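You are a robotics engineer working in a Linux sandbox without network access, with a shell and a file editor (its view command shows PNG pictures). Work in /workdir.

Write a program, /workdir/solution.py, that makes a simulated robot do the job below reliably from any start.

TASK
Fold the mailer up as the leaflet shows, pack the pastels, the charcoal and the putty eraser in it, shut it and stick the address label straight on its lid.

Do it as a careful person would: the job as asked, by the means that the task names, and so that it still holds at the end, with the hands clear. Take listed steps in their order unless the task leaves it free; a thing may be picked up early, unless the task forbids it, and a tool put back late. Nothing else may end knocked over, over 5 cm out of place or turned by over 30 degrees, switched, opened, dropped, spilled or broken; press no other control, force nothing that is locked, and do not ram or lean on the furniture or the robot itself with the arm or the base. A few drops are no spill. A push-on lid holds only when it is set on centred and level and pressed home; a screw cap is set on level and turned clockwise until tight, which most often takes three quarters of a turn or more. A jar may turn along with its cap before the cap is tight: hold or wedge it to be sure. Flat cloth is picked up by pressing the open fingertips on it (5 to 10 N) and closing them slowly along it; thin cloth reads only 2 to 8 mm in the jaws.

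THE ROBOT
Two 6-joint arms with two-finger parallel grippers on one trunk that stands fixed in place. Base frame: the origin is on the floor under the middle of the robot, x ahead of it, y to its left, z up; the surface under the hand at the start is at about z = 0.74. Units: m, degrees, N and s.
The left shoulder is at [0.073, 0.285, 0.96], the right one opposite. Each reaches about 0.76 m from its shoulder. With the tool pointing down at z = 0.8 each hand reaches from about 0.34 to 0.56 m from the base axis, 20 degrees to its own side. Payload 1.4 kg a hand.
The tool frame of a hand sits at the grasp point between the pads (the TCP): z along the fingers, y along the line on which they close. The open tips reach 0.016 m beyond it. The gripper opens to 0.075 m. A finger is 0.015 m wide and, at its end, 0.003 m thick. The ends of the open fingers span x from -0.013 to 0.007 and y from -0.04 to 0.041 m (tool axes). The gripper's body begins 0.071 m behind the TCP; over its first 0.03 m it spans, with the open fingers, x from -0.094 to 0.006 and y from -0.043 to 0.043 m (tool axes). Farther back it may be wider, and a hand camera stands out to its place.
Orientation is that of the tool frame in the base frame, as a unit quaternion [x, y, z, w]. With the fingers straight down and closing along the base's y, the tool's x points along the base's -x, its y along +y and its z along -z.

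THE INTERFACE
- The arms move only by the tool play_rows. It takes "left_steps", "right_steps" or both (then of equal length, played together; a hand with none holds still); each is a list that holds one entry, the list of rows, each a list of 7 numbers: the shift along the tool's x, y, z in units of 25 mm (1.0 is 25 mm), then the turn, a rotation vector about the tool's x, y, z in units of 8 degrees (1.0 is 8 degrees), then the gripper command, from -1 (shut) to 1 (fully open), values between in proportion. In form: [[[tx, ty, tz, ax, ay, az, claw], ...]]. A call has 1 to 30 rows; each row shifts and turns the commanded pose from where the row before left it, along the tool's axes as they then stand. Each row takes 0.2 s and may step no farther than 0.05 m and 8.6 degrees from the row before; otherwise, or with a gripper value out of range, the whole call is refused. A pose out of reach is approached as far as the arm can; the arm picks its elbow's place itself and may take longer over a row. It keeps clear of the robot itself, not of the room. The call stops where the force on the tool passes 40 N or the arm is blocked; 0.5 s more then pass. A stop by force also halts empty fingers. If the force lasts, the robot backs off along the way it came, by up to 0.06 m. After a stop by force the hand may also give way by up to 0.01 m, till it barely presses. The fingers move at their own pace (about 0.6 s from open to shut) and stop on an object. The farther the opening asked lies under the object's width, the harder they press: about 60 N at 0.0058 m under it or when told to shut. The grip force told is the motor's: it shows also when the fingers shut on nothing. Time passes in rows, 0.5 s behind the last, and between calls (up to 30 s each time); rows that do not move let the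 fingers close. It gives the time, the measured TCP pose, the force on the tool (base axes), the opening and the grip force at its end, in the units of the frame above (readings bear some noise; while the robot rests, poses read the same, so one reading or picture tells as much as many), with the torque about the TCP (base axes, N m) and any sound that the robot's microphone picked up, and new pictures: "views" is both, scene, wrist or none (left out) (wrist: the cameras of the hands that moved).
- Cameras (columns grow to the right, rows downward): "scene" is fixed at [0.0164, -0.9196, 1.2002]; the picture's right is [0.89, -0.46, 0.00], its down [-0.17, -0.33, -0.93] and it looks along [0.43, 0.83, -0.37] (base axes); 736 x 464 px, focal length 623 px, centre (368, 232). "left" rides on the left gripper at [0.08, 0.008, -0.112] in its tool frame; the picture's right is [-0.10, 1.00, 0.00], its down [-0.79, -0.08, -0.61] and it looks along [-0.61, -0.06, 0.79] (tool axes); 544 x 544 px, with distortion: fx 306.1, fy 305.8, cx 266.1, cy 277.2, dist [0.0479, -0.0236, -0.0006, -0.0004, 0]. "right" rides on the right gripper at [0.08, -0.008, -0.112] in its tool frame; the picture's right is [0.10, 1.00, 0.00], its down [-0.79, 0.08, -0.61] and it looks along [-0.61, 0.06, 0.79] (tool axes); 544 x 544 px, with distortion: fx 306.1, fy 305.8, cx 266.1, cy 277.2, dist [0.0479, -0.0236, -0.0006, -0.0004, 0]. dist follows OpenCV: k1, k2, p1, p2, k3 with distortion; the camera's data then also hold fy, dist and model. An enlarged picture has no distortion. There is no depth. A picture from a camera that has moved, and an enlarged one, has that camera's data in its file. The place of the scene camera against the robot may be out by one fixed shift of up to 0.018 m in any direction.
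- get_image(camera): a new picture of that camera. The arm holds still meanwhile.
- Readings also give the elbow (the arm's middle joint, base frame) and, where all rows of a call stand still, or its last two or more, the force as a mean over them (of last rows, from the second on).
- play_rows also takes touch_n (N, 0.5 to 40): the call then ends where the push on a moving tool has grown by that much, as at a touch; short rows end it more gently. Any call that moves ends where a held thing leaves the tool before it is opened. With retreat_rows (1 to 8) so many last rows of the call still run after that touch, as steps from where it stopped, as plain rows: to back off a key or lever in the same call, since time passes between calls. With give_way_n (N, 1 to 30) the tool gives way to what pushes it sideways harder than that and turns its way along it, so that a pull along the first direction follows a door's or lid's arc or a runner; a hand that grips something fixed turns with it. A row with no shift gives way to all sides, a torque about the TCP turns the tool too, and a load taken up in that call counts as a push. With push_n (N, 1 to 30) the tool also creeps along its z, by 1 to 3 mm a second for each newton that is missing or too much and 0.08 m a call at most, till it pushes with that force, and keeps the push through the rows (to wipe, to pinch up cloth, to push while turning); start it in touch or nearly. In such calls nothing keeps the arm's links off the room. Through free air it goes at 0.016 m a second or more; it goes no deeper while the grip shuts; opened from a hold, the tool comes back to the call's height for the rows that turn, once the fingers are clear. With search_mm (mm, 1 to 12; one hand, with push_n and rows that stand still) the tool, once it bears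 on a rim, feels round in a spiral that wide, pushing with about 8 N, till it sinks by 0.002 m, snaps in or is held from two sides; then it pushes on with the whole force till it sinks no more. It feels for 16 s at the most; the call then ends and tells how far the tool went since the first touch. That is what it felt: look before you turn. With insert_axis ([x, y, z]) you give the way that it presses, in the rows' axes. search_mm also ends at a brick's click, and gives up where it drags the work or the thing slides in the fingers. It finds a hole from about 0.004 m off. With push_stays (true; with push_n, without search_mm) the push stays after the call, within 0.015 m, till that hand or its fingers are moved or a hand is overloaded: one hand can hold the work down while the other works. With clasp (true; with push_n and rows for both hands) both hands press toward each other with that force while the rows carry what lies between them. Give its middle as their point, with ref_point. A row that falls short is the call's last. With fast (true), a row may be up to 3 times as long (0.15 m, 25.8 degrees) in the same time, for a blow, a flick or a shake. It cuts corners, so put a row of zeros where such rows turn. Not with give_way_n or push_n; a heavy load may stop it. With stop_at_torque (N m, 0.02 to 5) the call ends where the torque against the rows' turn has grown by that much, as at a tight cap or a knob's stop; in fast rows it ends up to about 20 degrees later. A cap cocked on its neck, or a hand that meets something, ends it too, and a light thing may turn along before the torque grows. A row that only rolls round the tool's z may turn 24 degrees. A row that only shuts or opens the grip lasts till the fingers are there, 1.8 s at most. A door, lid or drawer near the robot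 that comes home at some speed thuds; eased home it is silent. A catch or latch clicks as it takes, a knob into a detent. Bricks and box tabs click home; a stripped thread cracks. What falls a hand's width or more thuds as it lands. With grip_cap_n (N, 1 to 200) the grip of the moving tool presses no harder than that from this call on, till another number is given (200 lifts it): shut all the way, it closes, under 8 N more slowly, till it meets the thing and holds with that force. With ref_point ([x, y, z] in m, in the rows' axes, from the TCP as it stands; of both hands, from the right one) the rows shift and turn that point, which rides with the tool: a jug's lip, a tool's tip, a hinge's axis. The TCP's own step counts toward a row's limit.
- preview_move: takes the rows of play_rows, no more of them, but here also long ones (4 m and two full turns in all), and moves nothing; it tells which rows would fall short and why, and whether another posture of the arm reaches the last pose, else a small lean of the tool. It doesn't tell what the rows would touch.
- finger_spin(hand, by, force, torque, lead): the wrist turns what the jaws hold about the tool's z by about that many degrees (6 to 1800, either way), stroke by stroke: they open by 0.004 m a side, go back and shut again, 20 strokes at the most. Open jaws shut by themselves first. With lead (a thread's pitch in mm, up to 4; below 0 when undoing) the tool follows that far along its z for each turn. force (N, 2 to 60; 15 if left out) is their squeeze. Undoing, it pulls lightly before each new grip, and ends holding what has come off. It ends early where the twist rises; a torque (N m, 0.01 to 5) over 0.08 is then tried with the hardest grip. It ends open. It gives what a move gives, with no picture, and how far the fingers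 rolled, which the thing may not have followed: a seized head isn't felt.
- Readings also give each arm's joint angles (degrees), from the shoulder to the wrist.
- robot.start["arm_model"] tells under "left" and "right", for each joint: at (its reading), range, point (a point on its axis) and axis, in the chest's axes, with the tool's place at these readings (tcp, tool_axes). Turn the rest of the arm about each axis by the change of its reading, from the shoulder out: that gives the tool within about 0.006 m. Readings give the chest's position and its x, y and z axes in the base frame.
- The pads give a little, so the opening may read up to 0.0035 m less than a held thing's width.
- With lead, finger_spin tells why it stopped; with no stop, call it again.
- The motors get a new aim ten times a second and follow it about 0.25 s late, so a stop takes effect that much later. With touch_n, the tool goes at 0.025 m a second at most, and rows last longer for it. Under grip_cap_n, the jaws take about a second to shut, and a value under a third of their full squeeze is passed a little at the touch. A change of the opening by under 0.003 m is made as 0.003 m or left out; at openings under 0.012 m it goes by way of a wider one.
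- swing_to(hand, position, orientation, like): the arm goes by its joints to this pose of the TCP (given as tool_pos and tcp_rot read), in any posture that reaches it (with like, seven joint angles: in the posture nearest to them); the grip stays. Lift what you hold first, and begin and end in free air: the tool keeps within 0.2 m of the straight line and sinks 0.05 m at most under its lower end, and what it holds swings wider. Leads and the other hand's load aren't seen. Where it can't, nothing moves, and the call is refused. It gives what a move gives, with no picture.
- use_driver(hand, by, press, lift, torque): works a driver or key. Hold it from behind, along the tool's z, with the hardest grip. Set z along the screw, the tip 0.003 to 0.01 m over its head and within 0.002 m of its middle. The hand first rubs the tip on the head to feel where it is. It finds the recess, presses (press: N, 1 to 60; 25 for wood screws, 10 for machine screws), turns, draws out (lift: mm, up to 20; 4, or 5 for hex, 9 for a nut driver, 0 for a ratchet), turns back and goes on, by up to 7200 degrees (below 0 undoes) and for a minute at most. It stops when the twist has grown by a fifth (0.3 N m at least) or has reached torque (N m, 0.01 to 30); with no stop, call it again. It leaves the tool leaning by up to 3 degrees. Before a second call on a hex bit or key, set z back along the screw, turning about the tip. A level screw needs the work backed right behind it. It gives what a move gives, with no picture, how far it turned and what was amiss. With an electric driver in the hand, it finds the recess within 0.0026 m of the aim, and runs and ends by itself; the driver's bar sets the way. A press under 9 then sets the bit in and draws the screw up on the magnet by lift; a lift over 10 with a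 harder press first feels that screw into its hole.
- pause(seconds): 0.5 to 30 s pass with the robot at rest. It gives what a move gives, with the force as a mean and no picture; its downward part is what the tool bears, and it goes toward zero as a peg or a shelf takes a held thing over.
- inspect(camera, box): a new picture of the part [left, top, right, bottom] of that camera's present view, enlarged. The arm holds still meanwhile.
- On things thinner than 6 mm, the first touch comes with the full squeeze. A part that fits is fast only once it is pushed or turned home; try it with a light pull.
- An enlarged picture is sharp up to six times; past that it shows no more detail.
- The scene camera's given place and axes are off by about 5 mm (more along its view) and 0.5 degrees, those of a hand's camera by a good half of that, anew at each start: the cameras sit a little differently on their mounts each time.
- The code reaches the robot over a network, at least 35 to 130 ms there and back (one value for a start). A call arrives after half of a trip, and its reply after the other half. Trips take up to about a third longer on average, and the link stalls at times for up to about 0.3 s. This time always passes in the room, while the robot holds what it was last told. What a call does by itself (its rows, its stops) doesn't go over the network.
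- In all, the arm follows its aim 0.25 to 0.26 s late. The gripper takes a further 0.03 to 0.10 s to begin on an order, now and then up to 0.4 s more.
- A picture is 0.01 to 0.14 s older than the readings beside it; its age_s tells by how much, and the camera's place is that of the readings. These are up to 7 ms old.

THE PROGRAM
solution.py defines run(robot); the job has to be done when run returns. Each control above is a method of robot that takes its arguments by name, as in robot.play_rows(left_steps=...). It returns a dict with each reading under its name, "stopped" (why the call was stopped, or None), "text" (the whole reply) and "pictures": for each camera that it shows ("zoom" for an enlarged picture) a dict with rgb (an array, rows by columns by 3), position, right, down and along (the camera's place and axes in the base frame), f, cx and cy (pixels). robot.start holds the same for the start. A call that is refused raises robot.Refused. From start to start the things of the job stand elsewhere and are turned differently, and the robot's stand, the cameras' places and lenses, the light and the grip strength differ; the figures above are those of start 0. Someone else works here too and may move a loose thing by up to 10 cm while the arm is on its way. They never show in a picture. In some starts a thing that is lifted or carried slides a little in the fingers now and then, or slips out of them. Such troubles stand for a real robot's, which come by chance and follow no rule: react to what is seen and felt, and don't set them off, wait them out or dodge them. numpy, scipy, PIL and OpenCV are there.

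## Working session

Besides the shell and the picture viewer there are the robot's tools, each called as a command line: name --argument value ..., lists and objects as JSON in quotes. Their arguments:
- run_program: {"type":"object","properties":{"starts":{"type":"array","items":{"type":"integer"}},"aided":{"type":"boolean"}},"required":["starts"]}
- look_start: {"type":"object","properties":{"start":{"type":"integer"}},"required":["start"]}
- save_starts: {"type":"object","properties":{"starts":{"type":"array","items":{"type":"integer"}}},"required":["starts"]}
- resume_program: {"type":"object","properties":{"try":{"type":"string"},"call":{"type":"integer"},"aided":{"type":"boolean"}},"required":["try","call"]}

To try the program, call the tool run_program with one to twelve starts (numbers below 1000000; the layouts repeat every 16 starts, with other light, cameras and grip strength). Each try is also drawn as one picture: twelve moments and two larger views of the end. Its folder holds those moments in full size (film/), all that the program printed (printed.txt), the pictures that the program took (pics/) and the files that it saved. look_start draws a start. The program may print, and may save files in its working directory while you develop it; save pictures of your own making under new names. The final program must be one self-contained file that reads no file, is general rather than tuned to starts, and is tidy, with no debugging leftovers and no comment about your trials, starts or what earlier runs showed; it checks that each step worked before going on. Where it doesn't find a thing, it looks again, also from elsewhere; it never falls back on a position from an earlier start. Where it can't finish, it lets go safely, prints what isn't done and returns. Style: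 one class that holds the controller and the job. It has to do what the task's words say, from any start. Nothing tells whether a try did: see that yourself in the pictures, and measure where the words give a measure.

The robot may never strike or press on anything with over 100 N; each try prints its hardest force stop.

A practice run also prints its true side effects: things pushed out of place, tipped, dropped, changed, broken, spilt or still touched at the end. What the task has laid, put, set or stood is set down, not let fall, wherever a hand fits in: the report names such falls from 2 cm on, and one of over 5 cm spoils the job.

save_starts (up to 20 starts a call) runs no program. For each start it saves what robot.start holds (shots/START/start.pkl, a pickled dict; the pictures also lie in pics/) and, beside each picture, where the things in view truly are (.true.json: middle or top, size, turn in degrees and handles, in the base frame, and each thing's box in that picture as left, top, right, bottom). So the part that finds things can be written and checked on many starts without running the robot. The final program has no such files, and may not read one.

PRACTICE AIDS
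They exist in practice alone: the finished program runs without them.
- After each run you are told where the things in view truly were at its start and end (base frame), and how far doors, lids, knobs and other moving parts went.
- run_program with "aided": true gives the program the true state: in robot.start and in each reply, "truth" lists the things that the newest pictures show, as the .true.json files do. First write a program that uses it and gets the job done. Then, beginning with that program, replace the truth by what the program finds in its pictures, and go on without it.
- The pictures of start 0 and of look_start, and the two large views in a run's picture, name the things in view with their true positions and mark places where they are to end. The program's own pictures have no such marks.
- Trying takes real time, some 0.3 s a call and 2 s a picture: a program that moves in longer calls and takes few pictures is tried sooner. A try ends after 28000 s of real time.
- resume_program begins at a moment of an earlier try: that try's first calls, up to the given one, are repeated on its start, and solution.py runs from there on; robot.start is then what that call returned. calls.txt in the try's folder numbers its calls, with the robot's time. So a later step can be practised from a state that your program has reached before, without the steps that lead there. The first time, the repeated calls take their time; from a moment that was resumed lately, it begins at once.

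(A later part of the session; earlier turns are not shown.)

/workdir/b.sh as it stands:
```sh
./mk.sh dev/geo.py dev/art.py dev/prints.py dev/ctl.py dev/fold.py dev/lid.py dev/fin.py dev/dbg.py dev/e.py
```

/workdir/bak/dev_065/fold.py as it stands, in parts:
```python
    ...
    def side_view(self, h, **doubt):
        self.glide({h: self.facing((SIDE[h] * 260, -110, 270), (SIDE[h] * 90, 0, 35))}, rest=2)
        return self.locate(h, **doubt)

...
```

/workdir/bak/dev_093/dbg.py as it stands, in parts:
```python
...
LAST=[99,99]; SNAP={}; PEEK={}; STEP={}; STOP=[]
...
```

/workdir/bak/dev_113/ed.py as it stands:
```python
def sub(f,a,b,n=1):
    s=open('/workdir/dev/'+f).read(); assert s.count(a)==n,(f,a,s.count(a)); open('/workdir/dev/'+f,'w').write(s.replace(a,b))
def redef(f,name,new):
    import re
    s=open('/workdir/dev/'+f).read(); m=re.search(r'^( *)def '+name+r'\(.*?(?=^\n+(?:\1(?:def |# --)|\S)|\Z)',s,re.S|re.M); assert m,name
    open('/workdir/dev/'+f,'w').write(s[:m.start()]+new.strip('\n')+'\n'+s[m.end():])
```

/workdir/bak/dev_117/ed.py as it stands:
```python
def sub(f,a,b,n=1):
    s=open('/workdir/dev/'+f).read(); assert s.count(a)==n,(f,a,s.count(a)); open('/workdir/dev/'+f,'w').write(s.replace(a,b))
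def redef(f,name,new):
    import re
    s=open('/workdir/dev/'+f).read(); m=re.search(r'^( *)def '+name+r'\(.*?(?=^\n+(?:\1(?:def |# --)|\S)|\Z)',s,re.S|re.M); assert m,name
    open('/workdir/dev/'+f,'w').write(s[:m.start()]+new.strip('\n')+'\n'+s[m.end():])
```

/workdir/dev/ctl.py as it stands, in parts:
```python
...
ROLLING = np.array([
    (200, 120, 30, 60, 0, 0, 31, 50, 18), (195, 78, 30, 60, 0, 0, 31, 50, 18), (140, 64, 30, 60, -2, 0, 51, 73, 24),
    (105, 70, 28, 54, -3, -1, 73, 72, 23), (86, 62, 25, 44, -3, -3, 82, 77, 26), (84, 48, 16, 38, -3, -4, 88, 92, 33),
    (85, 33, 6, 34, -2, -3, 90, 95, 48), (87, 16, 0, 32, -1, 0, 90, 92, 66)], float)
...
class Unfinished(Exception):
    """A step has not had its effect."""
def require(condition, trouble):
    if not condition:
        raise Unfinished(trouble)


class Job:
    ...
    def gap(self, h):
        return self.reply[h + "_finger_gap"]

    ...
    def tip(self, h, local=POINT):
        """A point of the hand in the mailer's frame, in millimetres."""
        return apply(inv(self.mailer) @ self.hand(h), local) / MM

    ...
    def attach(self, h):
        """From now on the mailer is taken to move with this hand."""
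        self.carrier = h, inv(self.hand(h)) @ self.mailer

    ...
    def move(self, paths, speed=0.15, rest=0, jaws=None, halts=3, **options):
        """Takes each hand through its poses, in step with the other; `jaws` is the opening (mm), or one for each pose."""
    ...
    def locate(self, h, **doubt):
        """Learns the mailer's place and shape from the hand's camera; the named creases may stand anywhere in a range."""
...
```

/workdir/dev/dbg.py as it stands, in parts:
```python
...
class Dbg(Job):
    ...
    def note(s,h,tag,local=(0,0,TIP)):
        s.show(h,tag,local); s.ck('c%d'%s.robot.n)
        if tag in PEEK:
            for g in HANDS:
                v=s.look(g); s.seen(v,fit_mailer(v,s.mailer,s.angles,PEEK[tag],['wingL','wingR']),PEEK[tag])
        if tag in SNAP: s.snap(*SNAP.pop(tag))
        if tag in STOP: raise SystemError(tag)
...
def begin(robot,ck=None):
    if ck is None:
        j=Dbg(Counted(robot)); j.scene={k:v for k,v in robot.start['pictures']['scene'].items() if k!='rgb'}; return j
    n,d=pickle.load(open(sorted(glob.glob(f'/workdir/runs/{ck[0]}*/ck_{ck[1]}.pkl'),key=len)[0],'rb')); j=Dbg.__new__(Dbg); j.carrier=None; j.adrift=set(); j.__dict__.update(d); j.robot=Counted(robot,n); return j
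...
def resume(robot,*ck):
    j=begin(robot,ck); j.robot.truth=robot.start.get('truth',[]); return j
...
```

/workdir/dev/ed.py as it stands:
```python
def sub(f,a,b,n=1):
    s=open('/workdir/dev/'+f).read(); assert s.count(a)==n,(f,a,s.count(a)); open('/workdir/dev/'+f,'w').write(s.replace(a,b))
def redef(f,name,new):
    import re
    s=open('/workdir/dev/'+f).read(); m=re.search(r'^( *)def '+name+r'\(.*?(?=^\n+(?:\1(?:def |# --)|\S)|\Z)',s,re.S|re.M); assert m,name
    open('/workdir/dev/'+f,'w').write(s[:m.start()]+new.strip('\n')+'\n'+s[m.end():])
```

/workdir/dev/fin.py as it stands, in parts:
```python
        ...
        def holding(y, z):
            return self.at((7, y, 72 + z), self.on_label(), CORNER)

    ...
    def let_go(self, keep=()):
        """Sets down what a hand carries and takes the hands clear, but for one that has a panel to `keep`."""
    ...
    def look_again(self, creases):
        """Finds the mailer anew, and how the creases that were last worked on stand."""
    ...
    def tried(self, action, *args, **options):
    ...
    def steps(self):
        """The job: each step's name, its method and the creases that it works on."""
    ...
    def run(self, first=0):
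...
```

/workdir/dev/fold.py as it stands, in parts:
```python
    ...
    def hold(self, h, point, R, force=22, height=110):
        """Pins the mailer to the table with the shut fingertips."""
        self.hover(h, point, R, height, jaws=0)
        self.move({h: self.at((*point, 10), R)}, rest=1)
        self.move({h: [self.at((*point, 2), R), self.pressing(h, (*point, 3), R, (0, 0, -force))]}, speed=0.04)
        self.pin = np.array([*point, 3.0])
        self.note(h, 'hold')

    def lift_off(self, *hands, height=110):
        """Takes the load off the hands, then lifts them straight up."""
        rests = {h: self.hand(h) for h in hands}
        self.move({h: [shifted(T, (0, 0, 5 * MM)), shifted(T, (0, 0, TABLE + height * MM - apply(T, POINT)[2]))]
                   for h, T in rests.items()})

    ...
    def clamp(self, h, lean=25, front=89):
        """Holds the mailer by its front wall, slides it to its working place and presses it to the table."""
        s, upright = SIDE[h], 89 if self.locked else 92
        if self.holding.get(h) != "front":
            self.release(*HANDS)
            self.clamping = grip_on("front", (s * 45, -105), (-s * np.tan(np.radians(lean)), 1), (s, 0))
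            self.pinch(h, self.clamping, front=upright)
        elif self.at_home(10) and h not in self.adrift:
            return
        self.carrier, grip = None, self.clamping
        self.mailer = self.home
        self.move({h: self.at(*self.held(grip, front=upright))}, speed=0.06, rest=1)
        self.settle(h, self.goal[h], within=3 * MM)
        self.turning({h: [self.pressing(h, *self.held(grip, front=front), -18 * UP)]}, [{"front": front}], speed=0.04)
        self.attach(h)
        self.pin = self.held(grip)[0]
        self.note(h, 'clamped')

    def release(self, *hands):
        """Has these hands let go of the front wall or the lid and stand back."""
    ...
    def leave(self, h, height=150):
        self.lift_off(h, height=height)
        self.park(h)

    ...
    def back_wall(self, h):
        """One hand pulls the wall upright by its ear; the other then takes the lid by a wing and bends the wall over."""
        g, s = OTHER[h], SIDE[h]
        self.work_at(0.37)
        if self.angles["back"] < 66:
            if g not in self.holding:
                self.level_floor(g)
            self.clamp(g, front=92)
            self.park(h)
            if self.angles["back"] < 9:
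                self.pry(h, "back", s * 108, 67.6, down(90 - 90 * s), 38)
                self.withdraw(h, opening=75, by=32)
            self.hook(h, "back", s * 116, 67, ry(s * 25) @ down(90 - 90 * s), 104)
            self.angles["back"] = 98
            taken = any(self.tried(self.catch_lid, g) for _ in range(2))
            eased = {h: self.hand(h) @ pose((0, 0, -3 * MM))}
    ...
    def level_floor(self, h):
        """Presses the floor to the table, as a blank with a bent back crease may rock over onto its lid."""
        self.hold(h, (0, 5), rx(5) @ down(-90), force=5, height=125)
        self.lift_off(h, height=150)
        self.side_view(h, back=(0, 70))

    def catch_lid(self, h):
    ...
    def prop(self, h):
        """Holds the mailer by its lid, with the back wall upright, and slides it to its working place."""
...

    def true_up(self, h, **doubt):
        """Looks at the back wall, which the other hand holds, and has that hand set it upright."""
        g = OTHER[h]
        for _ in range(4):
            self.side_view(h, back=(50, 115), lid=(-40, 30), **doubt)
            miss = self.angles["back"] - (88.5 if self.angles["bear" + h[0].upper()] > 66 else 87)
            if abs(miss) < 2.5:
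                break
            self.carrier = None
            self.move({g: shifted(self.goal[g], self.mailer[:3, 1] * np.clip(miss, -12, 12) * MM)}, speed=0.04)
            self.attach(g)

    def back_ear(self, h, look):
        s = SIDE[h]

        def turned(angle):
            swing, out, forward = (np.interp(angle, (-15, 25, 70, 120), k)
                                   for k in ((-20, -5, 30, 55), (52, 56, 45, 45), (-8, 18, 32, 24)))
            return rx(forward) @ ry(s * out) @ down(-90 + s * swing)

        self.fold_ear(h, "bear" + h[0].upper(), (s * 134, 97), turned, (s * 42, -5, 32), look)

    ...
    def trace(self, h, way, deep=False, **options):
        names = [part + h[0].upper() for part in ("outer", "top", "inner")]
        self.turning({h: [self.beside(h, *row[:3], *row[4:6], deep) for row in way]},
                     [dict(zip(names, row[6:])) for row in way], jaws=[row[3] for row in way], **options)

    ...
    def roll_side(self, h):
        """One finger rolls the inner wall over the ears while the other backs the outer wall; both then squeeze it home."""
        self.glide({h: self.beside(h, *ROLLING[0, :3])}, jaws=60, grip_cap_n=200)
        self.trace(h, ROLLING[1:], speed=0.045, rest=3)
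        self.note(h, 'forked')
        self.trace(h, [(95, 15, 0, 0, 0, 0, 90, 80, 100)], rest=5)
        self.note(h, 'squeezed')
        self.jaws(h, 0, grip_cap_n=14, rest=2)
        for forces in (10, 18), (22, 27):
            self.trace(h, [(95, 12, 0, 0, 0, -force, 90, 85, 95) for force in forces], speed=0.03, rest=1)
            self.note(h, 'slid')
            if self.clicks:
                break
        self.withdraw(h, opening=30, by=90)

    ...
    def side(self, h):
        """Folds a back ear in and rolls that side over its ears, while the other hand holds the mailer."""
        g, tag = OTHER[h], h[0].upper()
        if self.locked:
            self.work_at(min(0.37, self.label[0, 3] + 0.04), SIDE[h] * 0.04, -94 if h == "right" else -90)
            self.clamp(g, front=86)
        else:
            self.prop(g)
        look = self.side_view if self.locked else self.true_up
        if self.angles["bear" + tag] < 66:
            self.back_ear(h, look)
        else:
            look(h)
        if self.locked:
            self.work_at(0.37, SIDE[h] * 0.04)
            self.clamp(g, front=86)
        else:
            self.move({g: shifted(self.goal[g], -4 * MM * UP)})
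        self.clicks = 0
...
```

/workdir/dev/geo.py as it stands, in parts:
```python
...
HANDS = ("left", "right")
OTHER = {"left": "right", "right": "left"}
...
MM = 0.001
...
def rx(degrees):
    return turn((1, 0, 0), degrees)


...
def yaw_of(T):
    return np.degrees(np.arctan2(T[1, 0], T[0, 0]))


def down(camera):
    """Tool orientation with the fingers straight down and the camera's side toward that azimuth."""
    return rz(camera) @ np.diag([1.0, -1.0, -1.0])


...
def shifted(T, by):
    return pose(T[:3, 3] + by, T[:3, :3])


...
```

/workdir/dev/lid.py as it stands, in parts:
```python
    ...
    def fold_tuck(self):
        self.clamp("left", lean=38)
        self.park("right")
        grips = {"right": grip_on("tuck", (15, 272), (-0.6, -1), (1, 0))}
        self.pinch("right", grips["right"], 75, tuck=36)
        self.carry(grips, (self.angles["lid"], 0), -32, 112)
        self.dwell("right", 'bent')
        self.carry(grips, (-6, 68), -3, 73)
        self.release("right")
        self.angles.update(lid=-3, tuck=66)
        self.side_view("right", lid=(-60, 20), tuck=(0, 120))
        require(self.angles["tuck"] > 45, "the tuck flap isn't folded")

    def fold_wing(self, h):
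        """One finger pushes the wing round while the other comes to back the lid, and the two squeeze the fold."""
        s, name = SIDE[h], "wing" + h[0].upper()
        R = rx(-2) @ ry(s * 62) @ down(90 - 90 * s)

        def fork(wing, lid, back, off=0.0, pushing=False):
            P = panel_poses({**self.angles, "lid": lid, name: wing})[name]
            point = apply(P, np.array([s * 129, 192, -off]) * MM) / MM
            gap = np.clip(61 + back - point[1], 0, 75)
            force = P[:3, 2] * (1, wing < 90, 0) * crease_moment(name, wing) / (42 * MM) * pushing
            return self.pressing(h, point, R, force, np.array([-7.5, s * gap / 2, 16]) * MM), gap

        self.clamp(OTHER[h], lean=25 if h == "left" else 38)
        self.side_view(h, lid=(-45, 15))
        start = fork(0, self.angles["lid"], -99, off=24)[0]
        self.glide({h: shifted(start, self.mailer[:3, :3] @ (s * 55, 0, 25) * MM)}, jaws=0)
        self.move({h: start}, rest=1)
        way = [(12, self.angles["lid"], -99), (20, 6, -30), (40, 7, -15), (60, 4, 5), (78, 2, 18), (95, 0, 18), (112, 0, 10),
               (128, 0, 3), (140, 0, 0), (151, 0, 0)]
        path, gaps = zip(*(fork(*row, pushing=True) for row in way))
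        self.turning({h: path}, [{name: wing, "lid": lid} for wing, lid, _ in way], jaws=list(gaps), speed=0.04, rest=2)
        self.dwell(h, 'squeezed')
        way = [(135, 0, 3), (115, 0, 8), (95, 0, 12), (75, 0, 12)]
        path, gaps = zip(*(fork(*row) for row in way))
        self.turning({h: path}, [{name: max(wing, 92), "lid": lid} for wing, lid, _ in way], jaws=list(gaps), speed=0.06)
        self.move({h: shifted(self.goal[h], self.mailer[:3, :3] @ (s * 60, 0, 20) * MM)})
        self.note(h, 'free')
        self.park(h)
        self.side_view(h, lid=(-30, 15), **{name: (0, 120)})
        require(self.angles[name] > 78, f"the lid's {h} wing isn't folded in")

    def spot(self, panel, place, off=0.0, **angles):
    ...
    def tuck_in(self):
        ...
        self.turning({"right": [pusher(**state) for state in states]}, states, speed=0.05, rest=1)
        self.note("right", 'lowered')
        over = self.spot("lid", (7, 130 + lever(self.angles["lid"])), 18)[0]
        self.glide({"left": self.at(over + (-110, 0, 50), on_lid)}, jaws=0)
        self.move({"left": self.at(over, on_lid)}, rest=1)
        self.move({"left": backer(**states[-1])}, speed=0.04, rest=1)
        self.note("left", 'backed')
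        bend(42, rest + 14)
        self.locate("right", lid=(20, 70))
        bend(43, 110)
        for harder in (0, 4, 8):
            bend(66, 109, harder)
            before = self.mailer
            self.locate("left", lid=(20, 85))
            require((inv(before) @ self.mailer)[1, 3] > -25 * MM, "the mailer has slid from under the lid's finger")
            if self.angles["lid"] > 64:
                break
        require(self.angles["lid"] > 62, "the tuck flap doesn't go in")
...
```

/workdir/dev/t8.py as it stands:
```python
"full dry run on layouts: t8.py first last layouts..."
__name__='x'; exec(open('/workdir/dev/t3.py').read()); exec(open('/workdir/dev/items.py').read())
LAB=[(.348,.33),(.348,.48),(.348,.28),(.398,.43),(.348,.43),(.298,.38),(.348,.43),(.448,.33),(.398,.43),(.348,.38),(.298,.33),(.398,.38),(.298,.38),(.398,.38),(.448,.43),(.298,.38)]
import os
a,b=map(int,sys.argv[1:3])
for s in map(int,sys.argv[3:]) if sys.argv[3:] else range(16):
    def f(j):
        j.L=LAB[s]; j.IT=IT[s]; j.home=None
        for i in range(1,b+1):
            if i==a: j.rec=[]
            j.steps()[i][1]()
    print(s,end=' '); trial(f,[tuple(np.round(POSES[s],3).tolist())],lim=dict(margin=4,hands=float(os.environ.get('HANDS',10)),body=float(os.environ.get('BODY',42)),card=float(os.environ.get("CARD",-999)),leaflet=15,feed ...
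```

```bash
cd /workdir && cat > /tmp/p.py <<'EOF'
exec(open('/workdir/dev/ed.py').read())
redef('fold.py','true_up','''
    def true_up(self, h, **doubt):
        """Looks at the back wall, which the other hand holds, and has that hand set it upright."""
        g = OTHER[h]
        for gain in (1, 1, 0.7, 0.5, 0.5, 0):
            self.side_view(h, back=(50, 115), lid=(-40, 30), **doubt)
            require(self.angles["back"] > 72, "the back wall has fallen back")
            miss = self.angles["back"] - (88.5 if self.angles["bear" + h[0].upper()] > 66 else 87)
            if abs(miss) < 2.5 or not gain:
                return
            self.carrier = None
            self.move({g: shifted(self.goal[g], self.mailer[:3, 1] * gain * np.clip(miss, -12, 12) * MM)}, speed=0.04)
            self.attach(g)
''')
sub('fold.py','(s * 134, 97), turned, (s * 42, -5, 32), look)','(s * 134, 97), turned, (s * 42, 7, 32), look)')
sub('fold.py','''        if self.angles["back"] < 66:
            if g not in self.holding:
                self.level_floor(g)
''','''        if self.angles["back"] < 74:
            if self.holding.get(g) != "front":
                self.level_floor(g)
''')
sub('fold.py','''        self.hold(h, (0, 5), rx(5) @ down(-90), force=5, height=125)
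        self.lift_off(h, height=150)
        self.side_view(h, back=(0, 70))
''','''        self.release(*HANDS)
        self.hold(h, (0, 5), rx(5) @ down(-90), force=5, height=125)
        self.lift_off(h, height=150)
        self.side_view(h, back=(0, 85))
''')
sub('fold.py','''        else:
            self.prop(g)
        look =''','''        else:
            if self.angles["back"] < 74 and self.angles["bear" + tag] < 45:
                self.back_wall(h)
            self.prop(g)
        look =''')
sub('fold.py','''        self.trace(h, [(95, 15, 0, 0, 0, 0, 90, 80, 100)], rest=5)
        self.note(h, 'squeezed')
''','''        lag = np.clip(self.tip(h)[2] - ROLLING[-1, 1], 0, 7)
        for level in (15 - lag, 9 - lag):
            self.trace(h, [(87, level, *ROLLING[-1, 2:])], speed=0.045, rest=1)
            self.trace(h, [(95, level, 0, 0, 0, 0, 90, 80, 100)], rest=5)
            self.note(h, 'squeezed')
            if self.gap(h) < 13 * MM:
                break
''')
sub('lid.py','def fold_wing(self, h):','def squeeze_wing(self, h):')
sub('lid.py','(128, 0, 3), (140, 0, 0), (151, 0, 0)]','(128, 0, 3), (142, 0, 0), (155.5, 0, 0)]')
sub('lid.py','''        require(self.angles[name] > 78, f"the lid's {h} wing isn't folded in")
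''','''
    def fold_wing(self, h):
        name = "wing" + h[0].upper()
        self.squeeze_wing(h)
        if self.angles[name] < 85.5:
            self.squeeze_wing(h)
        require(self.angles[name] > 76, f"the lid's {h} wing isn't folded in")
''')
sub('lid.py','''            self.clamp("left", lean=38)
        self.release(*HANDS)
        self.side_view("right", lid=(-30, 70))''','''            self.clamp("right" if yaw_of(self.mailer) > -92 else "left")
        self.release(*HANDS)
        self.side_view("right", lid=(-30, 70))''')
sub('lid.py','''        self.locate("right", lid=(20, 70))
''','''        self.locate("right", lid=(10, 70))
        if self.angles["lid"] < 31:
            self.let_go()
            self.look_again(["lid", "tuck"])
            for h in HANDS:
                self.fold_wing(h)
            raise Unfinished("a wing has caught on the mailer's side")
''')
EOF
cp -r dev /tmp/dev_before; python3 /tmp/p.py && ./b.sh && (CARD=12 python3 dev/t8.py 6 7 0 1 2 5 7 14 2>&1 | cut -c1-330)
```

```text
built
0 (0.307, -0.049, -68.116)
   card -26 true_up:869<fold_ear<back_ear<side l wingL
   card 10 push_round:663<fold_ear<back_ear<side r wingR
   card -1 push_round:670<fold_ear<back_ear<side l bearL
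   card -1 push_round:679<fold_ear<back_ear<side r bearR
   card 1 side:981 l wingL
   card -22 pry:546<raise_side<side_wall<side l innerL
   body 34 pry:546<raise_side<side_wall<side r
   body 34 withdraw:602<raise_side<side_wall<side r
   card -6 withdraw:602<raise_side<side_wall<side l innerL
   body 34 withdraw:603<raise_side<side_wall<side r
   card -7 withdraw:603<raise_side<side_wall<side r fearR
   card 3 raise_side:898<side_wall<side l innerL
   card 2 raise_side:903<side_wall<side l innerL
   card -32 trace:889<raise_side<side_wall<side r innerR
   card -29 trace:889<crease_side<side_wall<side r innerR
   card -22 jaws:310<crease_side<side_wall<side r innerR
   card -34 trace:889<roll_side<side_wall<side r innerR
   card 1 jaws:310<roll_side<side_wall<side l fearL
   card 9 withdraw:602<roll_side<side_wall<side r bearR
   card 9 withdraw:603<roll_side<side_wall<side l fearL
   card 6 press_side:956<side r topR
   card -1 press_side:957<side l innerL
   card 4 lift_off:461<press_side<side r innerR
   card -9 pinch:647<clamp<side r front
   card -9 clamp:695<side r front
   card -9 clamp:697<side r front
1 (0.401, 0.117, -87.878)
   card -28 true_up:869<fold_ear<back_ear<side r wingR
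   card -1 push_round:670<fold_ear<back_ear<side r bearR
   card -1 push_round:679<fold_ear<back_ear<side l bearL
   card -1 side:981 r wingR
   feeder 3 pry:538<raise_side<side_wall<side l
   feeder 6 jaws:310<pry<raise_side<side_wall<side l
   feeder 8 pry:546<raise_side<side_wall<side l
   card -26 pry:546<raise_side<side_wall<side r innerR
   body 31 pry:546<raise_side<side_wall<side l
   body 31 withdraw:602<raise_side<side_wall<side l
   card -14 withdraw:602<raise_side<side_wall<side l fearL
   body 31 withdraw:603<raise_side<side_wall<side l
   card -16 withdraw:603<raise_side<side_wall<side l fearL
   card -1 raise_side:898<side_wall<side l front
   feeder 10 raise_side:903<side_wall<side l
   card 2 raise_side:903<side_wall<side l innerL
   card -32 trace:889<raise_side<side_wall<side r innerR
   card -29 trace:889<crease_side<side_wall<side r innerR
   card -22 jaws:310<crease_side<side_wall<side r innerR
   card -34 trace:889<roll_side<side_wall<side r innerR
   card 1 jaws:310<roll_side<side_wall<side r fearR
   card 9 withdraw:602<roll_side<side_wall<side l bearL
   card 9 withdraw:603<roll_side<side_wall<side r fearR
   card 6 press_side:956<side r topR
   card -1 press_side:957<side l innerL
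   card 4 lift_off:461<press_side<side l innerL
   card 11 release:711<side r tuck
   card -9 pinch:647<clamp<side l front
   card -9 clamp:695<side l front
   card -9 clamp:697<side l front
   card 12 push_round:663<fold_ear<back_ear<side r wingR
2 (0.336, -0.048, -61.728)
   card -28 true_up:869<fold_ear<back_ear<side l wingL
   card 9 push_round:663<fold_ear<back_ear<side r wingR
   card -1 push_round:670<fold_ear<back_ear<side l bearL
   card -1 push_round:679<fold_ear<back_ear<side r bearR
   card 0 side:981 l wingL
   card -24 pry:546<raise_side<side_wall<side l innerL
   body 33 pry:546<raise_side<side_wall<side r
   body 33 withdraw:602<raise_side<side_wall<side r
   card -8 withdraw:602<raise_side<side_wall<side r fearR
   body 33 withdraw:603<raise_side<side_wall<side r
   card -10 withdraw:603<raise_side<side_wall<side r fearR
   card 3 raise_side:898<side_wall<side r front
   card 2 raise_side:903<side_wall<side l innerL
   card -32 trace:889<raise_side<side_wall<side r innerR
   card -29 trace:889<crease_side<side_wall<side r innerR
   card -22 jaws:310<crease_side<side_wall<side r innerR
   card -34 trace:889<roll_side<side_wall<side r innerR
   card 1 jaws:310<roll_side<side_wall<side l fearL
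   card 9 withdraw:602<roll_side<side_wall<side r bearR
   card 9 withdraw:603<roll_side<side_wall<side l fearL
   card 6 press_side:956<side r topR
   card -1 press_side:957<side l innerL
   card 4 lift_off:461<press_side<side l innerL
   card 12 release:711<side l tuck
   card -9 pinch:647<clamp<side r front
   card -9 clamp:695<side r front
   card -9 clamp:697<side r front
   feeder 10 pry:538<raise_side<side_wall<side l
5 (0.252, 0.032, -71.665)
   card -17 prop:850<side r wingR
   card -17 prop:852<side r wingR
   card -23 prop:855<side r wingR
   card -26 true_up:869<fold_ear<back_ear<side r wingR
   card 10 push_round:663<fold_ear<back_ear<side l wingL
   card -1 push_round:670<fold_ear<back_ear<side r bearR
   card -1 push_round:679<fold_ear<back_ear<side l bearL
   feeder 7 push_round:681<fold_ear<back_ear<side l
   feeder 12 lift_off:461<fold_ear<back_ear<side l
   card 1 side:981 r wingR
   feeder -3 pry:538<raise_side<side_wall<side l
   feeder 0 jaws:310<pry<raise_side<side_wall<side l
   feeder 2 pry:546<raise_side<side_wall<side l
   card -23 pry:546<raise_side<side_wall<side r innerR
   body 34 pry:546<raise_side<side_wall<side l
   body 34 withdraw:602<raise_side<side_wall<side l
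   card -5 withdraw:602<raise_side<side_wall<side r innerR
   body 34 withdraw:603<raise_side<side_wall<side l
   card -8 withdraw:603<raise_side<side_wall<side l fearL
   card 3 raise_side:898<side_wall<side r innerR
   feeder 10 raise_side:903<side_wall<side l
   card 2 raise_side:903<side_wall<side l innerL
   card -32 trace:889<raise_side<side_wall<side r innerR
   card -29 trace:889<crease_side<side_wall<side r innerR
   card -22 jaws:310<crease_side<side_wall<side r innerR
   card -34 trace:889<roll_side<side_wall<side r innerR
   card 1 jaws:310<roll_side<side_wall<side l fearL
   card 9 withdraw:602<roll_side<side_wall<side l bearL
   card 9 withdraw:603<roll_side<side_wall<side r fearR
   card 6 press_side:956<side r topR
   card -1 press_side:957<side l innerL
   card 4 lift_off:461<press_side<side r innerR
   leaflet 3 release:711<side r
   leaflet 11 release:712<side r
   card -9 pinch:647<clamp<side l front
   card -9 clamp:695<side l front
   card -9 clamp:697<side l front
7 (0.454, -0.063, -57.168)
   card -26 true_up:869<fold_ear<back_ear<side l wingL
   card 10 push_round:663<fold_ear<back_ear<side r wingR
   card -1 push_round:670<fold_ear<back_ear<side l bearL
   card -1 push_round:679<fold_ear<back_ear<side r bearR
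   card 1 side:981 l wingL
   card -22 pry:546<raise_side<side_wall<side l innerL
   body 34 pry:546<raise_side<side_wall<side r
   body 34 withdraw:602<raise_side<side_wall<side r
   card -6 withdraw:602<raise_side<side_wall<side l innerL
   body 34 withdraw:603<raise_side<side_wall<side r
   card -7 withdraw:603<raise_side<side_wall<side r fearR
   card 3 raise_side:898<side_wall<side l innerL
   card 2 raise_side:903<side_wall<side l innerL
   card -32 trace:889<raise_side<side_wall<side r innerR
   card -29 trace:889<crease_side<side_wall<side r innerR
   card -22 jaws:310<crease_side<side_wall<side r innerR
   card -34 trace:889<roll_side<side_wall<side r innerR
   card 1 jaws:310<roll_side<side_wall<side l fearL
   card 9 withdraw:602<roll_side<side_wall<side r bearR
   card 9 withdraw:603<roll_side<side_wall<side l fearL
   card 6 press_side:956<side r topR
   card -1 press_side:957<side l innerL
   card 4 lift_off:461<press_side<side l innerL
   card -9 pinch:647<clamp<side r front
   card -9 clamp:695<side r front
   card -9 clamp:697<side r front
14 (0.439, 0.079, -70.661)
   card -28 true_up:869<fold_ear<back_ear<side r wingR
   card 8 push_round:663<fold_ear<back_ear<side l wingL
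   feeder 5 push_round:663<fold_ear<back_ear<side l
   feeder 11 push_round:664<fold_ear<back_ear<side l
   card -1 push_round:670<fold_ear<back_ear<side r bearR
   card -1 push_round:679<fold_ear<back_ear<side l bearL
   card 0 side:981 r wingR
   card -25 pry:546<raise_side<side_wall<side r innerR
   body 33 pry:546<raise_side<side_wall<side l
   body 33 withdraw:602<raise_side<side_wall<side l
   card -8 withdraw:602<raise_side<side_wall<side l fearL
   body 33 withdraw:603<raise_side<side_wall<side l
   card -11 withdraw:603<raise_side<side_wall<side l fearL
   card 2 raise_side:898<side_wall<side r innerR
   card 2 raise_side:903<side_wall<side l innerL
   card -32 trace:889<raise_side<side_wall<side r innerR
   card -29 trace:889<crease_side<side_wall<side r innerR
   card -22 jaws:310<crease_side<side_wall<side r innerR
   card -34 trace:889<roll_side<side_wall<side r innerR
   card 1 jaws:310<roll_side<side_wall<side r fearR
   card 9 withdraw:602<roll_side<side_wall<side l bearL
   card 9 withdraw:603<roll_side<side_wall<side r fearR
   card 6 press_side:956<side r topR
   card -1 press_side:957<side l innerL
   card 4 lift_off:461<press_side<side l innerL
   card 12 release:711<side r tuck
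   card -9 pinch:647<clamp<side l front
   card -9 clamp:695<side l front
   card -9 clamp:697<side l front
```

```bash
cd /workdir && cat > dev/e.py <<'EOF'
def exp(robot):
    t=robot.start['t']
    if t<1: LAST[:]=99,12; begin(robot).run()
    elif t<600:
        j=resume(robot,'117_start145','c185'); LAST[:]=7,4; j.lift_off('left',height=120); j.run(6)
    elif t<1000:
        j=resume(robot,'117_start152','c277'); LAST[:]=8,4
    else:
        j=resume(robot,'117_start155','15'); LAST[:]=16,4; j.run(15)
EOF
./b.sh
```

```text
built
```

resume_program --try "117_start145" --call 185 --aided true

```text
start 145: the program ran to its end; ended at 890 s after 179 calls; force stops 3, the hardest at 51 N; side effects: kit mailer lid is still touched; kit mailer right dust is still touched; picture: runs/118_start145/film.png
truly, at the start (base frame, m): mailer middle [0.401, 0.117, 0.741], turned -88.0 degrees; pastels middle [0.435, -0.28, 0.757], turned -111.0 degrees; mailer inside top [0.405, 0.117, 0.743], turned -88.0 degrees; charcoal middle [0.366, -0.25, 0.756], turned -117.0 degrees; putty eraser middle [0.304, -0.233, 0.756], turned -106.0 degrees; label middle [0.348, 0.48, 0.815], turned -90.0 degrees; mailer left front ear middle [0.304, 0.235, 0.741], turned to -0.0 degrees (shut 90.0, open 0.0); mailer front wall middle [0.307, 0.114, 0.741], turned to 0.0 degrees (shut 90.0, open 0.0); mailer left outer wall middle [0.396, 0.251, 0.741], turned to -0.0 degrees (shut 90.0, open 0.0); mailer left wall top middle [0.395, 0.29, 0.741], turned to 0.0 degrees (shut 90.0, open 0.0); mailer left back ear middle [0.49, 0.242, 0.741], turned to 0.0 degrees (shut 90.0, open 0.0); mailer left inner wall middle [0.394, 0.328, 0.741], turned to 0.0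 degrees (shut 90.0, open 0.0); mailer back wall middle [0.496, 0.121, 0.741], turned to -0.0 degrees (shut 90.0, open 0.0); mailer right front ear middle [0.313, -0.007, 0.741], turned to -0.0 degrees (shut 90.0, open 0.0); mailer right outer wall middle [0.406, -0.017, 0.741], turned to -0.0 degrees (shut 90.0, open 0.0); mailer right wall top middle [0.408, -0.055, 0.741], turned to 0.0 degrees (shut 90.0, open 0.0)
truly, at the end (base frame, m): mailer middle [0.295, 0.113, 0.759], turned -85.0 degrees; pastels middle [0.437, -0.301, 0.757], turned -102.0 degrees; mailer inside top [0.299, 0.113, 0.759], turned -85.0 degrees; charcoal middle [0.364, -0.282, 0.756], turned -108.0 degrees; putty eraser middle [0.3, -0.275, 0.756], turned -97.0 degrees; label middle [0.348, 0.48, 0.815], turned -90.0 degrees; mailer right lid wing middle [0.426, 0.01, 0.851], turned to 9.3 degrees (shut 90.0, open 0.0); mailer lid middle [0.42, 0.123, 0.849], turned to 13.1 degrees (shut 90.0, open 0.0); mailer right back ear middle [0.384, -0.002, 0.767], turned to -6.0 degrees (shut 90.0, open 0.0); mailer tuck flap middle [0.46, 0.126, 0.929], turned to -1.4 degrees (shut 90.0, open 0.0); mailer left lid wing middle [0.392, 0.22, 0.859], turned to 62.4 degrees (shut 90.0, open 0.0); mailer back wall middle [0.373, 0.119, 0.769], turned to 68.2 degrees (shut 90.0, open 0.0); mailer left inner wall middle [0.296, 0.258, 0.799], turned to 41.0 degrees (shut 90.0, open 0.0); mailer left front ear middle [0.266, 0.206, 0.802], turned to 89.0 degrees (shut 90.0, open 0.0); mailer right front ear middle [0.281, 0.015, 0.802], turned to 88.1 degrees (shut 90.0, open 0.0); mailer right outer wall middle [0.306, -0.021, 0.76], turned to 1.2 degrees (shut 90.0, open 0.0)
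truly, parts that move: mailer left front ear turns from 90 (shut) to 0 (open) degrees: -0 at the start, -55.2 to 149.5 on the way, 89 at the end; mailer front wall turns from 90 (shut) to 0 (open) degrees: 0 at the start, 0 to 154.1 on the way, 88.5 at the end; mailer left outer wall turns from 90 (shut) to 0 (open) degrees: -0 at the start, -1.5 to 43.6 on the way, 7.8 at the end; mailer left wall top turns from 90 (shut) to 0 (open) degrees: 0 at the start, 0 to 153.1 on the way, 83 at the end; mailer left back ear turns from 90 (shut) to 0 (open) degrees: 0 at the start, -25.8 to 7.2 on the way, -5.5 at the end; mailer left inner wall turns from 90 (shut) to 0 (open) degrees: 0 at the start, 0 to 74 on the way, 41 at the end; mailer back wall turns from 90 (shut) to 0 (open) degrees: -0 at the start, -0 to 145 on the way, 68.2 at the end; mailer right front ear turns from 90 (shut) to 0 (open) degrees: -0 at the start, -55.2 to 148.2 on the way, 88.1 at the end
Trouble: stopped in row 22 (left hand): the force on the tool passed its limit at 46 N (the readings are from after the stop); the commanded pose is now the measured one
Trouble: stopped in row 22 (left hand): the force on the tool passed its limit at 51 N (the readings are from after the stop); the commanded pose is now the measured one
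Trouble: stopped in row 23 (left hand): the force on the tool passed its limit at 44 N (the readings are from after the stop); the commanded pose is now the measured one
Trouble: the left side's tabs haven't clicked home
Trouble: the mailer isn't seen where it was
```

```bash
cd /workdir; cut -c1-170 runs/118_start145/log.txt | head -60
```

```text
===== 6 roll in one side call 186 t 503.0 16:00:30
188 SEE l 0.59/296 mv -2.5,-24.9,0.9 err -0,-4,-0 back=65(68) lid=-1 bearR=0(-9) fearL=96(89)
191 slid home r p 75.3,82.2,121.8 d -0,-1,-0 F 2,-8,-0 g2 M(0.357,0.139,0.744,-93.0,t2) back=72 bearR=-8 lid=-12 wingR=0
192 rehomed r p 82.4,63.9,116.8 d 10,2,-19 F 0,8,11 g2 M(0.345,0.135,0.743,-93.0,t1) back=76 outerR=1
194 SEE l 0.65/343 mv 1.7,-32.9,-3.0 err 5,-7,1 back=75 lid=-11 bearR=0(-8)
197 SEE l 0.75/379 mv -0.6,2.0,0.0 err 4,-6,1 back=83(85) lid=-18(-21) bearR=0(-8)
200 SEE l 0.74/374 mv -0.0,-0.1,0.0 err 5,-5,1 back=89 lid=-24(-27) bearR=0(-8)
205 SEE l 0.72/106 mv -4.6,1.3,-0.3 err -0,-6,0 lid=-24(-28) bearR=0(-8) bearL=85(-8)
208 touch l p -246.8,-8.8,-1.1 d -2,3,-2 F 1,-1,8 g74 M(0.343,0.136,0.742,-94.0,t0) back=91 bearL=-8 lid=-28 wingR=-1
209 down l p -248.9,-13.1,-4.8 d -12,-19,-5 F 9,-1,28 g73 outerL=-1
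211 pinned l p -179.9,-14.3,-2.9 d -10,-19,-9 F 3,-0,26 g67 M(0.343,0.137,0.742,-94.0,t0) innerL=1
212 lifted l p -178.1,-12.9,-0.8 d -4,-24,-9 F -1,3,17 g66 innerL=6 topL=1
213 pried l p -172.4,-14.2,-1.4 d 25,-24,-19 F -6,-0,26 g63 M(0.343,0.137,0.741,-94.0,t0) back=89 bearL=-11 innerL=39 lid=-26 outerL=-0
214 held l p -198.1,-6.8,21.3 d 23,-22,-24 F -5,0,25 g63 M(0.343,0.136,0.741,-94.0,t0) topL=0
218 SEE l 0.64/168 mv 0.1,-2.0,0.7 err -2,-5,1 back=84(89) bearR=0(-8) innerL=20
221 behind l p -214.8,-8.3,6.3 d 2,2,-1 F 0,-3,2 g72 M(0.342,0.136,0.742,-94.0,t0) innerL=19
223 raised l p -191.1,-8.3,89.8 d 3,1,0 F 3,-2,1 g50 M(0.34,0.136,0.742,-93.0,t0) bearL=-20 innerL=24 outerL=29 topL=1
225 inserted l p -155.3,-23.2,40.1 d 3,1,-1 F 1,-2,0 g36 outerL=27
227 pinched l p -156.5,-21.4,36.0 d 7,1,2 F -7,2,3 g2 M(0.34,0.135,0.741,-93.0,t0) innerL=6 outerL=29 topL=24
228 creased l p -141.0,-22.0,143.8 d 1,0,1 F 1,0,-2 g50 M(0.34,0.135,0.742,-93.0,t0) innerL=19 outerL=28 topL=41
   # 230 play_rows stopped in row 22 (left hand): the force on the tool passed its limit at 46 N (the readings are from after the stop); the commanded pose is now the mea
230 TROUBLE stopped in row 22 (left hand): the force on the tool passed its limit at 46 N (the readings are from after the stop); the commanded pose is now the measured o
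237 SEE l 0.75/300 mv 7.1,-12.3,0.8 err -0,-7,1 back=80 lid=-16 bearR=0(-8) outerL=28 topL=38(58) innerL=37(16)
240 SEE l 0.80/396 mv 1.5,-0.4,-0.7 err 2,-8,0 back=106 lid=-42 bearR=0(-8) innerL=29(16)
243 slid home r p 78.4,79.2,121.1 d 2,-1,2 F 3,-9,1 g2 M(0.356,0.133,0.743,-92.0,t1) back=77 innerL=16 lid=-15 outerR=0 wingR=0
244 rehomed r p 80.9,63.0,116.8 d 11,3,-19 F 1,8,13 g2 M(0.348,0.132,0.742,-93.0,t0) back=82 lid=-19
246 SEE l 0.76/320 mv 1.8,-28.1,-2.1 err 2,-6,1 back=81 lid=-20 bearR=0(-8) topL=51(57) innerL=23(16)
249 SEE l 0.72/345 mv -0.2,-0.4,0.1 err 1,-7,1 back=87 lid=-26 bearR=0(-8) innerL=22(16)
   # 253 play_rows stopped in row 22 (left hand): the force on the tool passed its limit at 51 N (the readings are from after the stop); the commanded pose is now the mea
253 TROUBLE stopped in row 22 (left hand): the force on the tool passed its limit at 51 N (the readings are from after the stop); the commanded pose is now the measured o
260 SEE l 0.70/270 mv 2.3,-4.0,-0.0 err 2,-7,1 back=84 lid=-22 bearR=0(-8) outerL=17 innerL=59(4)
263 SEE l 0.65/256 mv 2.6,0.2,-0.6 err 5,-8,1 back=108 lid=-45 bearR=0(-8) innerL=62(4)
266 slid home r p 77.7,81.9,120.8 d 2,-3,1 F 3,-9,1 g2 M(0.364,0.134,0.742,-92.0,t0) back=81 innerL=3
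267 rehomed r p 78.0,57.7,116.0 d 14,9,-18 F -3,6,11 g2 M(0.363,0.134,0.742,-92.0,t0) back=100 lid=-39
269 SEE l 0.67/262 mv -1.8,-14.1,-1.6 err 1,-7,0 back=100 lid=-39 bearR=0(-8) innerL=61(3)
272 SEE l 0.71/273 mv -0.8,-0.9,0.1 err -0,-7,0 back=89 lid=-29 bearR=0(-8) innerL=60(3)
   # 276 play_rows stopped in row 23 (left hand): the force on the tool passed its limit at 44 N (the readings are from after the stop); the commanded pose is now the mea
276 TROUBLE stopped in row 23 (left hand): the force on the tool passed its limit at 44 N (the readings are from after the stop); the commanded pose is now the measured o
287 SEE l 0.61/323 mv 5.0,2.8,-1.2 err 1,-8,0 front=80(84) back=79 lid=-23 bearL=72(-14) outerL=18 topL=50(68) innerL=54(3)
291 pinched r p 75.0,72.2,126.2 d 1,-1,-1 F -2,5,-0 g2 M(0.367,0.135,0.742,-93.0,t0) back=90 lid=-10
294 SEE l 0.66/279 mv -7.2,8.5,0.9 err 0,-6,0 back=99 lid=-31 bearR=0(-8) innerL=56(3)
297 slid home r p 76.1,83.1,122.2 d 1,-2,-2 F 3,-8,-0 g2 M(0.361,0.137,0.743,-91.0,t1) back=78 lid=-16
298 rehomed r p 79.7,64.5,116.9 d 12,2,-19 F 0,7,10 g2 M(0.348,0.135,0.742,-90.0,t0) back=82 lid=-19
300 SEE l 0.74/295 mv -0.9,-29.3,0.4 err 2,-7,0 back=83 lid=-21(-19) bearR=0(-8) innerL=56(3)
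303 SEE l 0.67/288 mv -1.0,-0.4,0.1 err 0,-8,1 back=86 lid=-23 bearR=0(-8) innerL=52(3)
306 SEE l 0.66/281 mv 0.4,-0.2,-0.1 err 1,-8,1 back=88 lid=-26 bearR=0(-8) innerL=50(3)
310 forked l p -82.2,-11.4,16.4 d -2,4,-0 F 0,-1,4 g31 M(0.349,0.135,0.741,-91.0,t0) back=92 bearL=-13 fearL=119 front=81 innerL=20 lid=-30 outerL=12 topL=152
312 squeezed l p -93.3,-6.2,15.0 d -2,-1,-0 F 3,-1,4 g2 M(0.348,0.135,0.741,-91.0,t0) bearL=-12 fearL=92 front=79 innerL=72 outerL=-0 topL=105
314 slid l p -92.7,-6.2,8.9 d -6,-24,-5 F -0,1,8 g3 front=86 innerL=74
315 slid l p -91.7,-13.8,6.5 d -8,-25,-5 F 2,2,3 g2 M(0.34,0.136,0.741,-89.0,t0) back=90 front=89 lid=-28 wingR=2
320 pressed l p -86.9,-28.3,59.9 d 3,-2,-1 F 0,-0,1 g0 M(0.338,0.141,0.742,-91.0,t0) fearL=90 innerL=42 lid=-20 outerL=10 topL=84 wingR=-0
324 pressed l p -85.4,-28.1,60.2 d 2,-2,-1 F 0,0,1 g0 
327 SEE l 0.69/324 mv -2.1,-6.9,-0.6 err 1,-7,0 bearR=0(-8) outerL=15 innerL=69(42)
327 TROUBLE the left side's tabs haven't clicked home ['side:1561', 'require:707']
333 SEE l 0.78/301 mv 1.0,-0.4,-0.1 err 2,-7,0 front=82(88) back=78 lid=-15(-19) bearL=64(-12) outerL=13(10) topL=44(84) innerL=84(42)
337 pinched r p 77.5,70.1,123.7 d -2,1,2 F -2,7,-0 g2 M(0.337,0.144,0.742,-90.0,t0) back=89 lid=-10 tuck=-1 wingR=1
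340 SEE l 0.78/289 mv -7.0,4.8,1.3 err 2,-8,1 back=96 lid=-29 bearR=0(-8) innerL=83(41)
343 slid home r p 75.5,82.9,122.0 d 1,-3,-1 F 3,-8,-1 g2 M(0.362,0.138,0.745,-91.0,t2) back=78 lid=-16
344 rehomed r p 82.1,63.3,114.3 d 10,3,-16 F -2,7,9 g2 M(0.345,0.134,0.742,-90.0,t0) back=80 wingR=2
346 SEE l 0.77/309 mv 0.6,-29.3,1.8 err 2,-4,2 back=81 lid=-18 bearR=0(-8) bearL=-10 innerL=83(41)
```

```bash
cd /workdir && cat > /tmp/p.py <<'EOF'
exec(open('/workdir/dev/ed.py').read())
sub('fold.py','''        if self.angles["bear" + tag] < 66:
            self.back_ear(h, look)''','''        if self.angles["bear" + tag] < 66 or self.angles["inner" + tag] < 9:
            self.back_ear(h, look)''')
sub('e.py',"j.lift_off('left',height=120); j.run(6)","j.lift_off('left',height=120); j.tried(j.true_up,'left',bearL=(-50,120)); j.let_go(('front','lid')); j.look_again(j.steps()[6][2]); j.run(6)")
sub('e.py',"LAST[:]=7,4","LAST[:]=7,3")
EOF
python3 /tmp/p.py && ./b.sh
```

```text
built
```

resume_program --try "117_start145" --call 185 --aided true

```text
start 145: the program ran to its end; ended at 544 s after 16 calls; force stops 0; side effects: none; picture: runs/119_start145/film.png
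truly, at the start (base frame, m): mailer middle [0.401, 0.117, 0.741], turned -88.0 degrees; pastels middle [0.435, -0.28, 0.757], turned -111.0 degrees; mailer inside top [0.405, 0.117, 0.743], turned -88.0 degrees; charcoal middle [0.366, -0.25, 0.756], turned -117.0 degrees; putty eraser middle [0.304, -0.233, 0.756], turned -106.0 degrees; label middle [0.348, 0.48, 0.815], turned -90.0 degrees; mailer left front ear middle [0.304, 0.235, 0.741], turned to -0.0 degrees (shut 90.0, open 0.0); mailer front wall middle [0.307, 0.114, 0.741], turned to 0.0 degrees (shut 90.0, open 0.0); mailer left outer wall middle [0.396, 0.251, 0.741], turned to -0.0 degrees (shut 90.0, open 0.0); mailer left wall top middle [0.395, 0.29, 0.741], turned to 0.0 degrees (shut 90.0, open 0.0); mailer left back ear middle [0.49, 0.242, 0.741], turned to 0.0 degrees (shut 90.0, open 0.0); mailer left inner wall middle [0.394, 0.328, 0.741], turned to 0.0 degrees (shut 90.0, open 0.0); mailer back wall middle [0.496, 0.121, 0.741], turned to -0.0 degrees (shut 90.0, open 0.0); mailer right front ear middle [0.313, -0.007, 0.741], turned to -0.0 degrees (shut 90.0, open 0.0); mailer right outer wall middle [0.406, -0.017, 0.741], turned to -0.0 degrees (shut 90.0, open 0.0); mailer right wall top middle [0.408, -0.055, 0.741], turned to 0.0 degrees (shut 90.0, open 0.0)
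truly, at the end (base frame, m): mailer middle [0.341, 0.132, 0.741], turned -89.0 degrees; pastels middle [0.435, -0.28, 0.757], turned -111.0 degrees; mailer inside top [0.345, 0.132, 0.743], turned -89.0 degrees; charcoal middle [0.366, -0.25, 0.756], turned -117.0 degrees; putty eraser middle [0.304, -0.233, 0.756], turned -106.0 degrees; label middle [0.348, 0.48, 0.815], turned -90.0 degrees; mailer left lid wing middle [0.454, 0.247, 0.857], turned to -0.2 degrees (shut 90.0, open 0.0); mailer left front ear middle [0.308, 0.227, 0.776], turned to 89.3 degrees (shut 90.0, open 0.0); mailer left inner wall middle [0.339, 0.344, 0.742], turned to 0.0 degrees (shut 90.0, open 0.0); mailer left wall top middle [0.34, 0.305, 0.742], turned to 0.2 degrees (shut 90.0, open 0.0); mailer left back ear middle [0.415, 0.254, 0.772], turned to -10.3 degrees (shut 90.0, open 0.0); mailer left outer wall middle [0.34, 0.266, 0.742], turned to 0.2 degrees (shut 90.0, open 0.0); label feeder middle [0.374, 0.48, 0.777], turned -90.0 degrees; picking board middle [0.376, -0.254, 0.744], turned -114.0 degrees; mailer lid middle [0.455, 0.134, 0.857], turned to -10.9 degrees (shut 90.0, open 0.0); mailer tuck flap middle [0.502, 0.134, 0.933], turned to -0.0 degrees (shut 90.0, open 0.0)
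truly, parts that move: mailer left front ear turns from 90 (shut) to 0 (open) degrees: -0 at the start, -0 to 89.3 on the way, 89.3 at the end; mailer front wall turns from 90 (shut) to 0 (open) degrees: 0 at the start, 0 to 90.1 on the way, 90.1 at the end; mailer left outer wall turns from 90 (shut) to 0 (open) degrees: -0 at the start, -0 to 0.5 on the way, 0.2 at the end; mailer left wall top turns from 90 (shut) to 0 (open) degrees: 0 at the start, 0 to 0.2 on the way, 0.2 at the end; mailer left back ear turns from 90 (shut) to 0 (open) degrees: 0 at the start, -10.6 to 0 on the way, -10.3 at the end; mailer left inner wall turns from 90 (shut) to 0 (open) degrees: 0 at the start, 0 to 0 on the way, 0 at the end; mailer back wall turns from 90 (shut) to 0 (open) degrees: -0 at the start, -0 to 69.5 on the way, 69.5 at the end; mailer right front ear turns from 90 (shut) to 0 (open) degrees: -0 at the start, -0 to 88.4 on the way, 88.4 at the end
Trouble: the back wall has fallen back
Trouble: the right hand can't reach [0.346 0.132 0.881]: [52. 66. 26. 86. 92. 54.]
Trouble: the right hand can't reach [0.339 0.132 0.881]: [53. 66. 26. 86. 92. 54.]
Trouble: the right hand can't reach [0.34  0.132 0.881]: [53. 66. 26. 86. 92. 54.]
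```

```bash
cd /workdir; cut -c1-150 runs/119_start145/log.txt | head -60
```

```text
188 SEE l 0.78/268 mv -2.8,-24.7,0.9 err -0,-4,-0 back=66 lid=-3 bearR=0(-9) fearL=97(89) bearL=-12
188 TROUBLE the back wall has fallen back ['true_up:1432', 'require:707']
191 SEE l 0.84/392 mv -0.5,3.0,-0.1 err -1,-1,-0 back=66 lid=-2 bearR=0(-9) fearL=96(89) outerL=-2 innerL=4
===== 6 roll in one side call 191 t 513.9 16:16:21
195 TROUBLE the right hand can't reach [0.346 0.132 0.881]: [52. 66. 26. 86. 92. 54.] ['side:1538', 'back_wall:1354', 'level_floor:1384', 'hold:1020',
197 SEE l 0.92/337 mv 0.3,-6.8,0.2 err 0,-6,-0 back=70 lid=-11 outerL=-1 innerL=2(0)
198 TROUBLE the right hand can't reach [0.339 0.132 0.881]: [53. 66. 26. 86. 92. 54.] ['side:1538', 'back_wall:1354', 'level_floor:1384', 'hold:1020',
200 SEE l 0.92/357 mv -0.1,0.7,0.0 err 0,-5,-0 back=70 lid=-12 outerL=-1 innerL=2(0)
201 TROUBLE the right hand can't reach [0.34  0.132 0.881]: [53. 66. 26. 86. 92. 54.] ['side:1538', 'back_wall:1354', 'level_floor:1384', 'hold:1020',
EXC SystemError('troubles') ['exp:2183', 'run:2043', 'attempt:2010', 'tried:2005', 'troubled:2090']
```

```bash
cd /workdir && cat > /tmp/p.py <<'EOF'
exec(open('/workdir/dev/ed.py').read())
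sub('fold.py','''                self.level_floor(g)
''','''                self.level_floor(h)
''')
sub('fold.py','''        self.lift_off(h, height=150)
        self.side_view(h, back=(0, 85))
''','''        self.leave(h)
        self.side_view(OTHER[h], back=(0, 85))
''')
EOF
python3 /tmp/p.py && ./b.sh
```

```text
built
```

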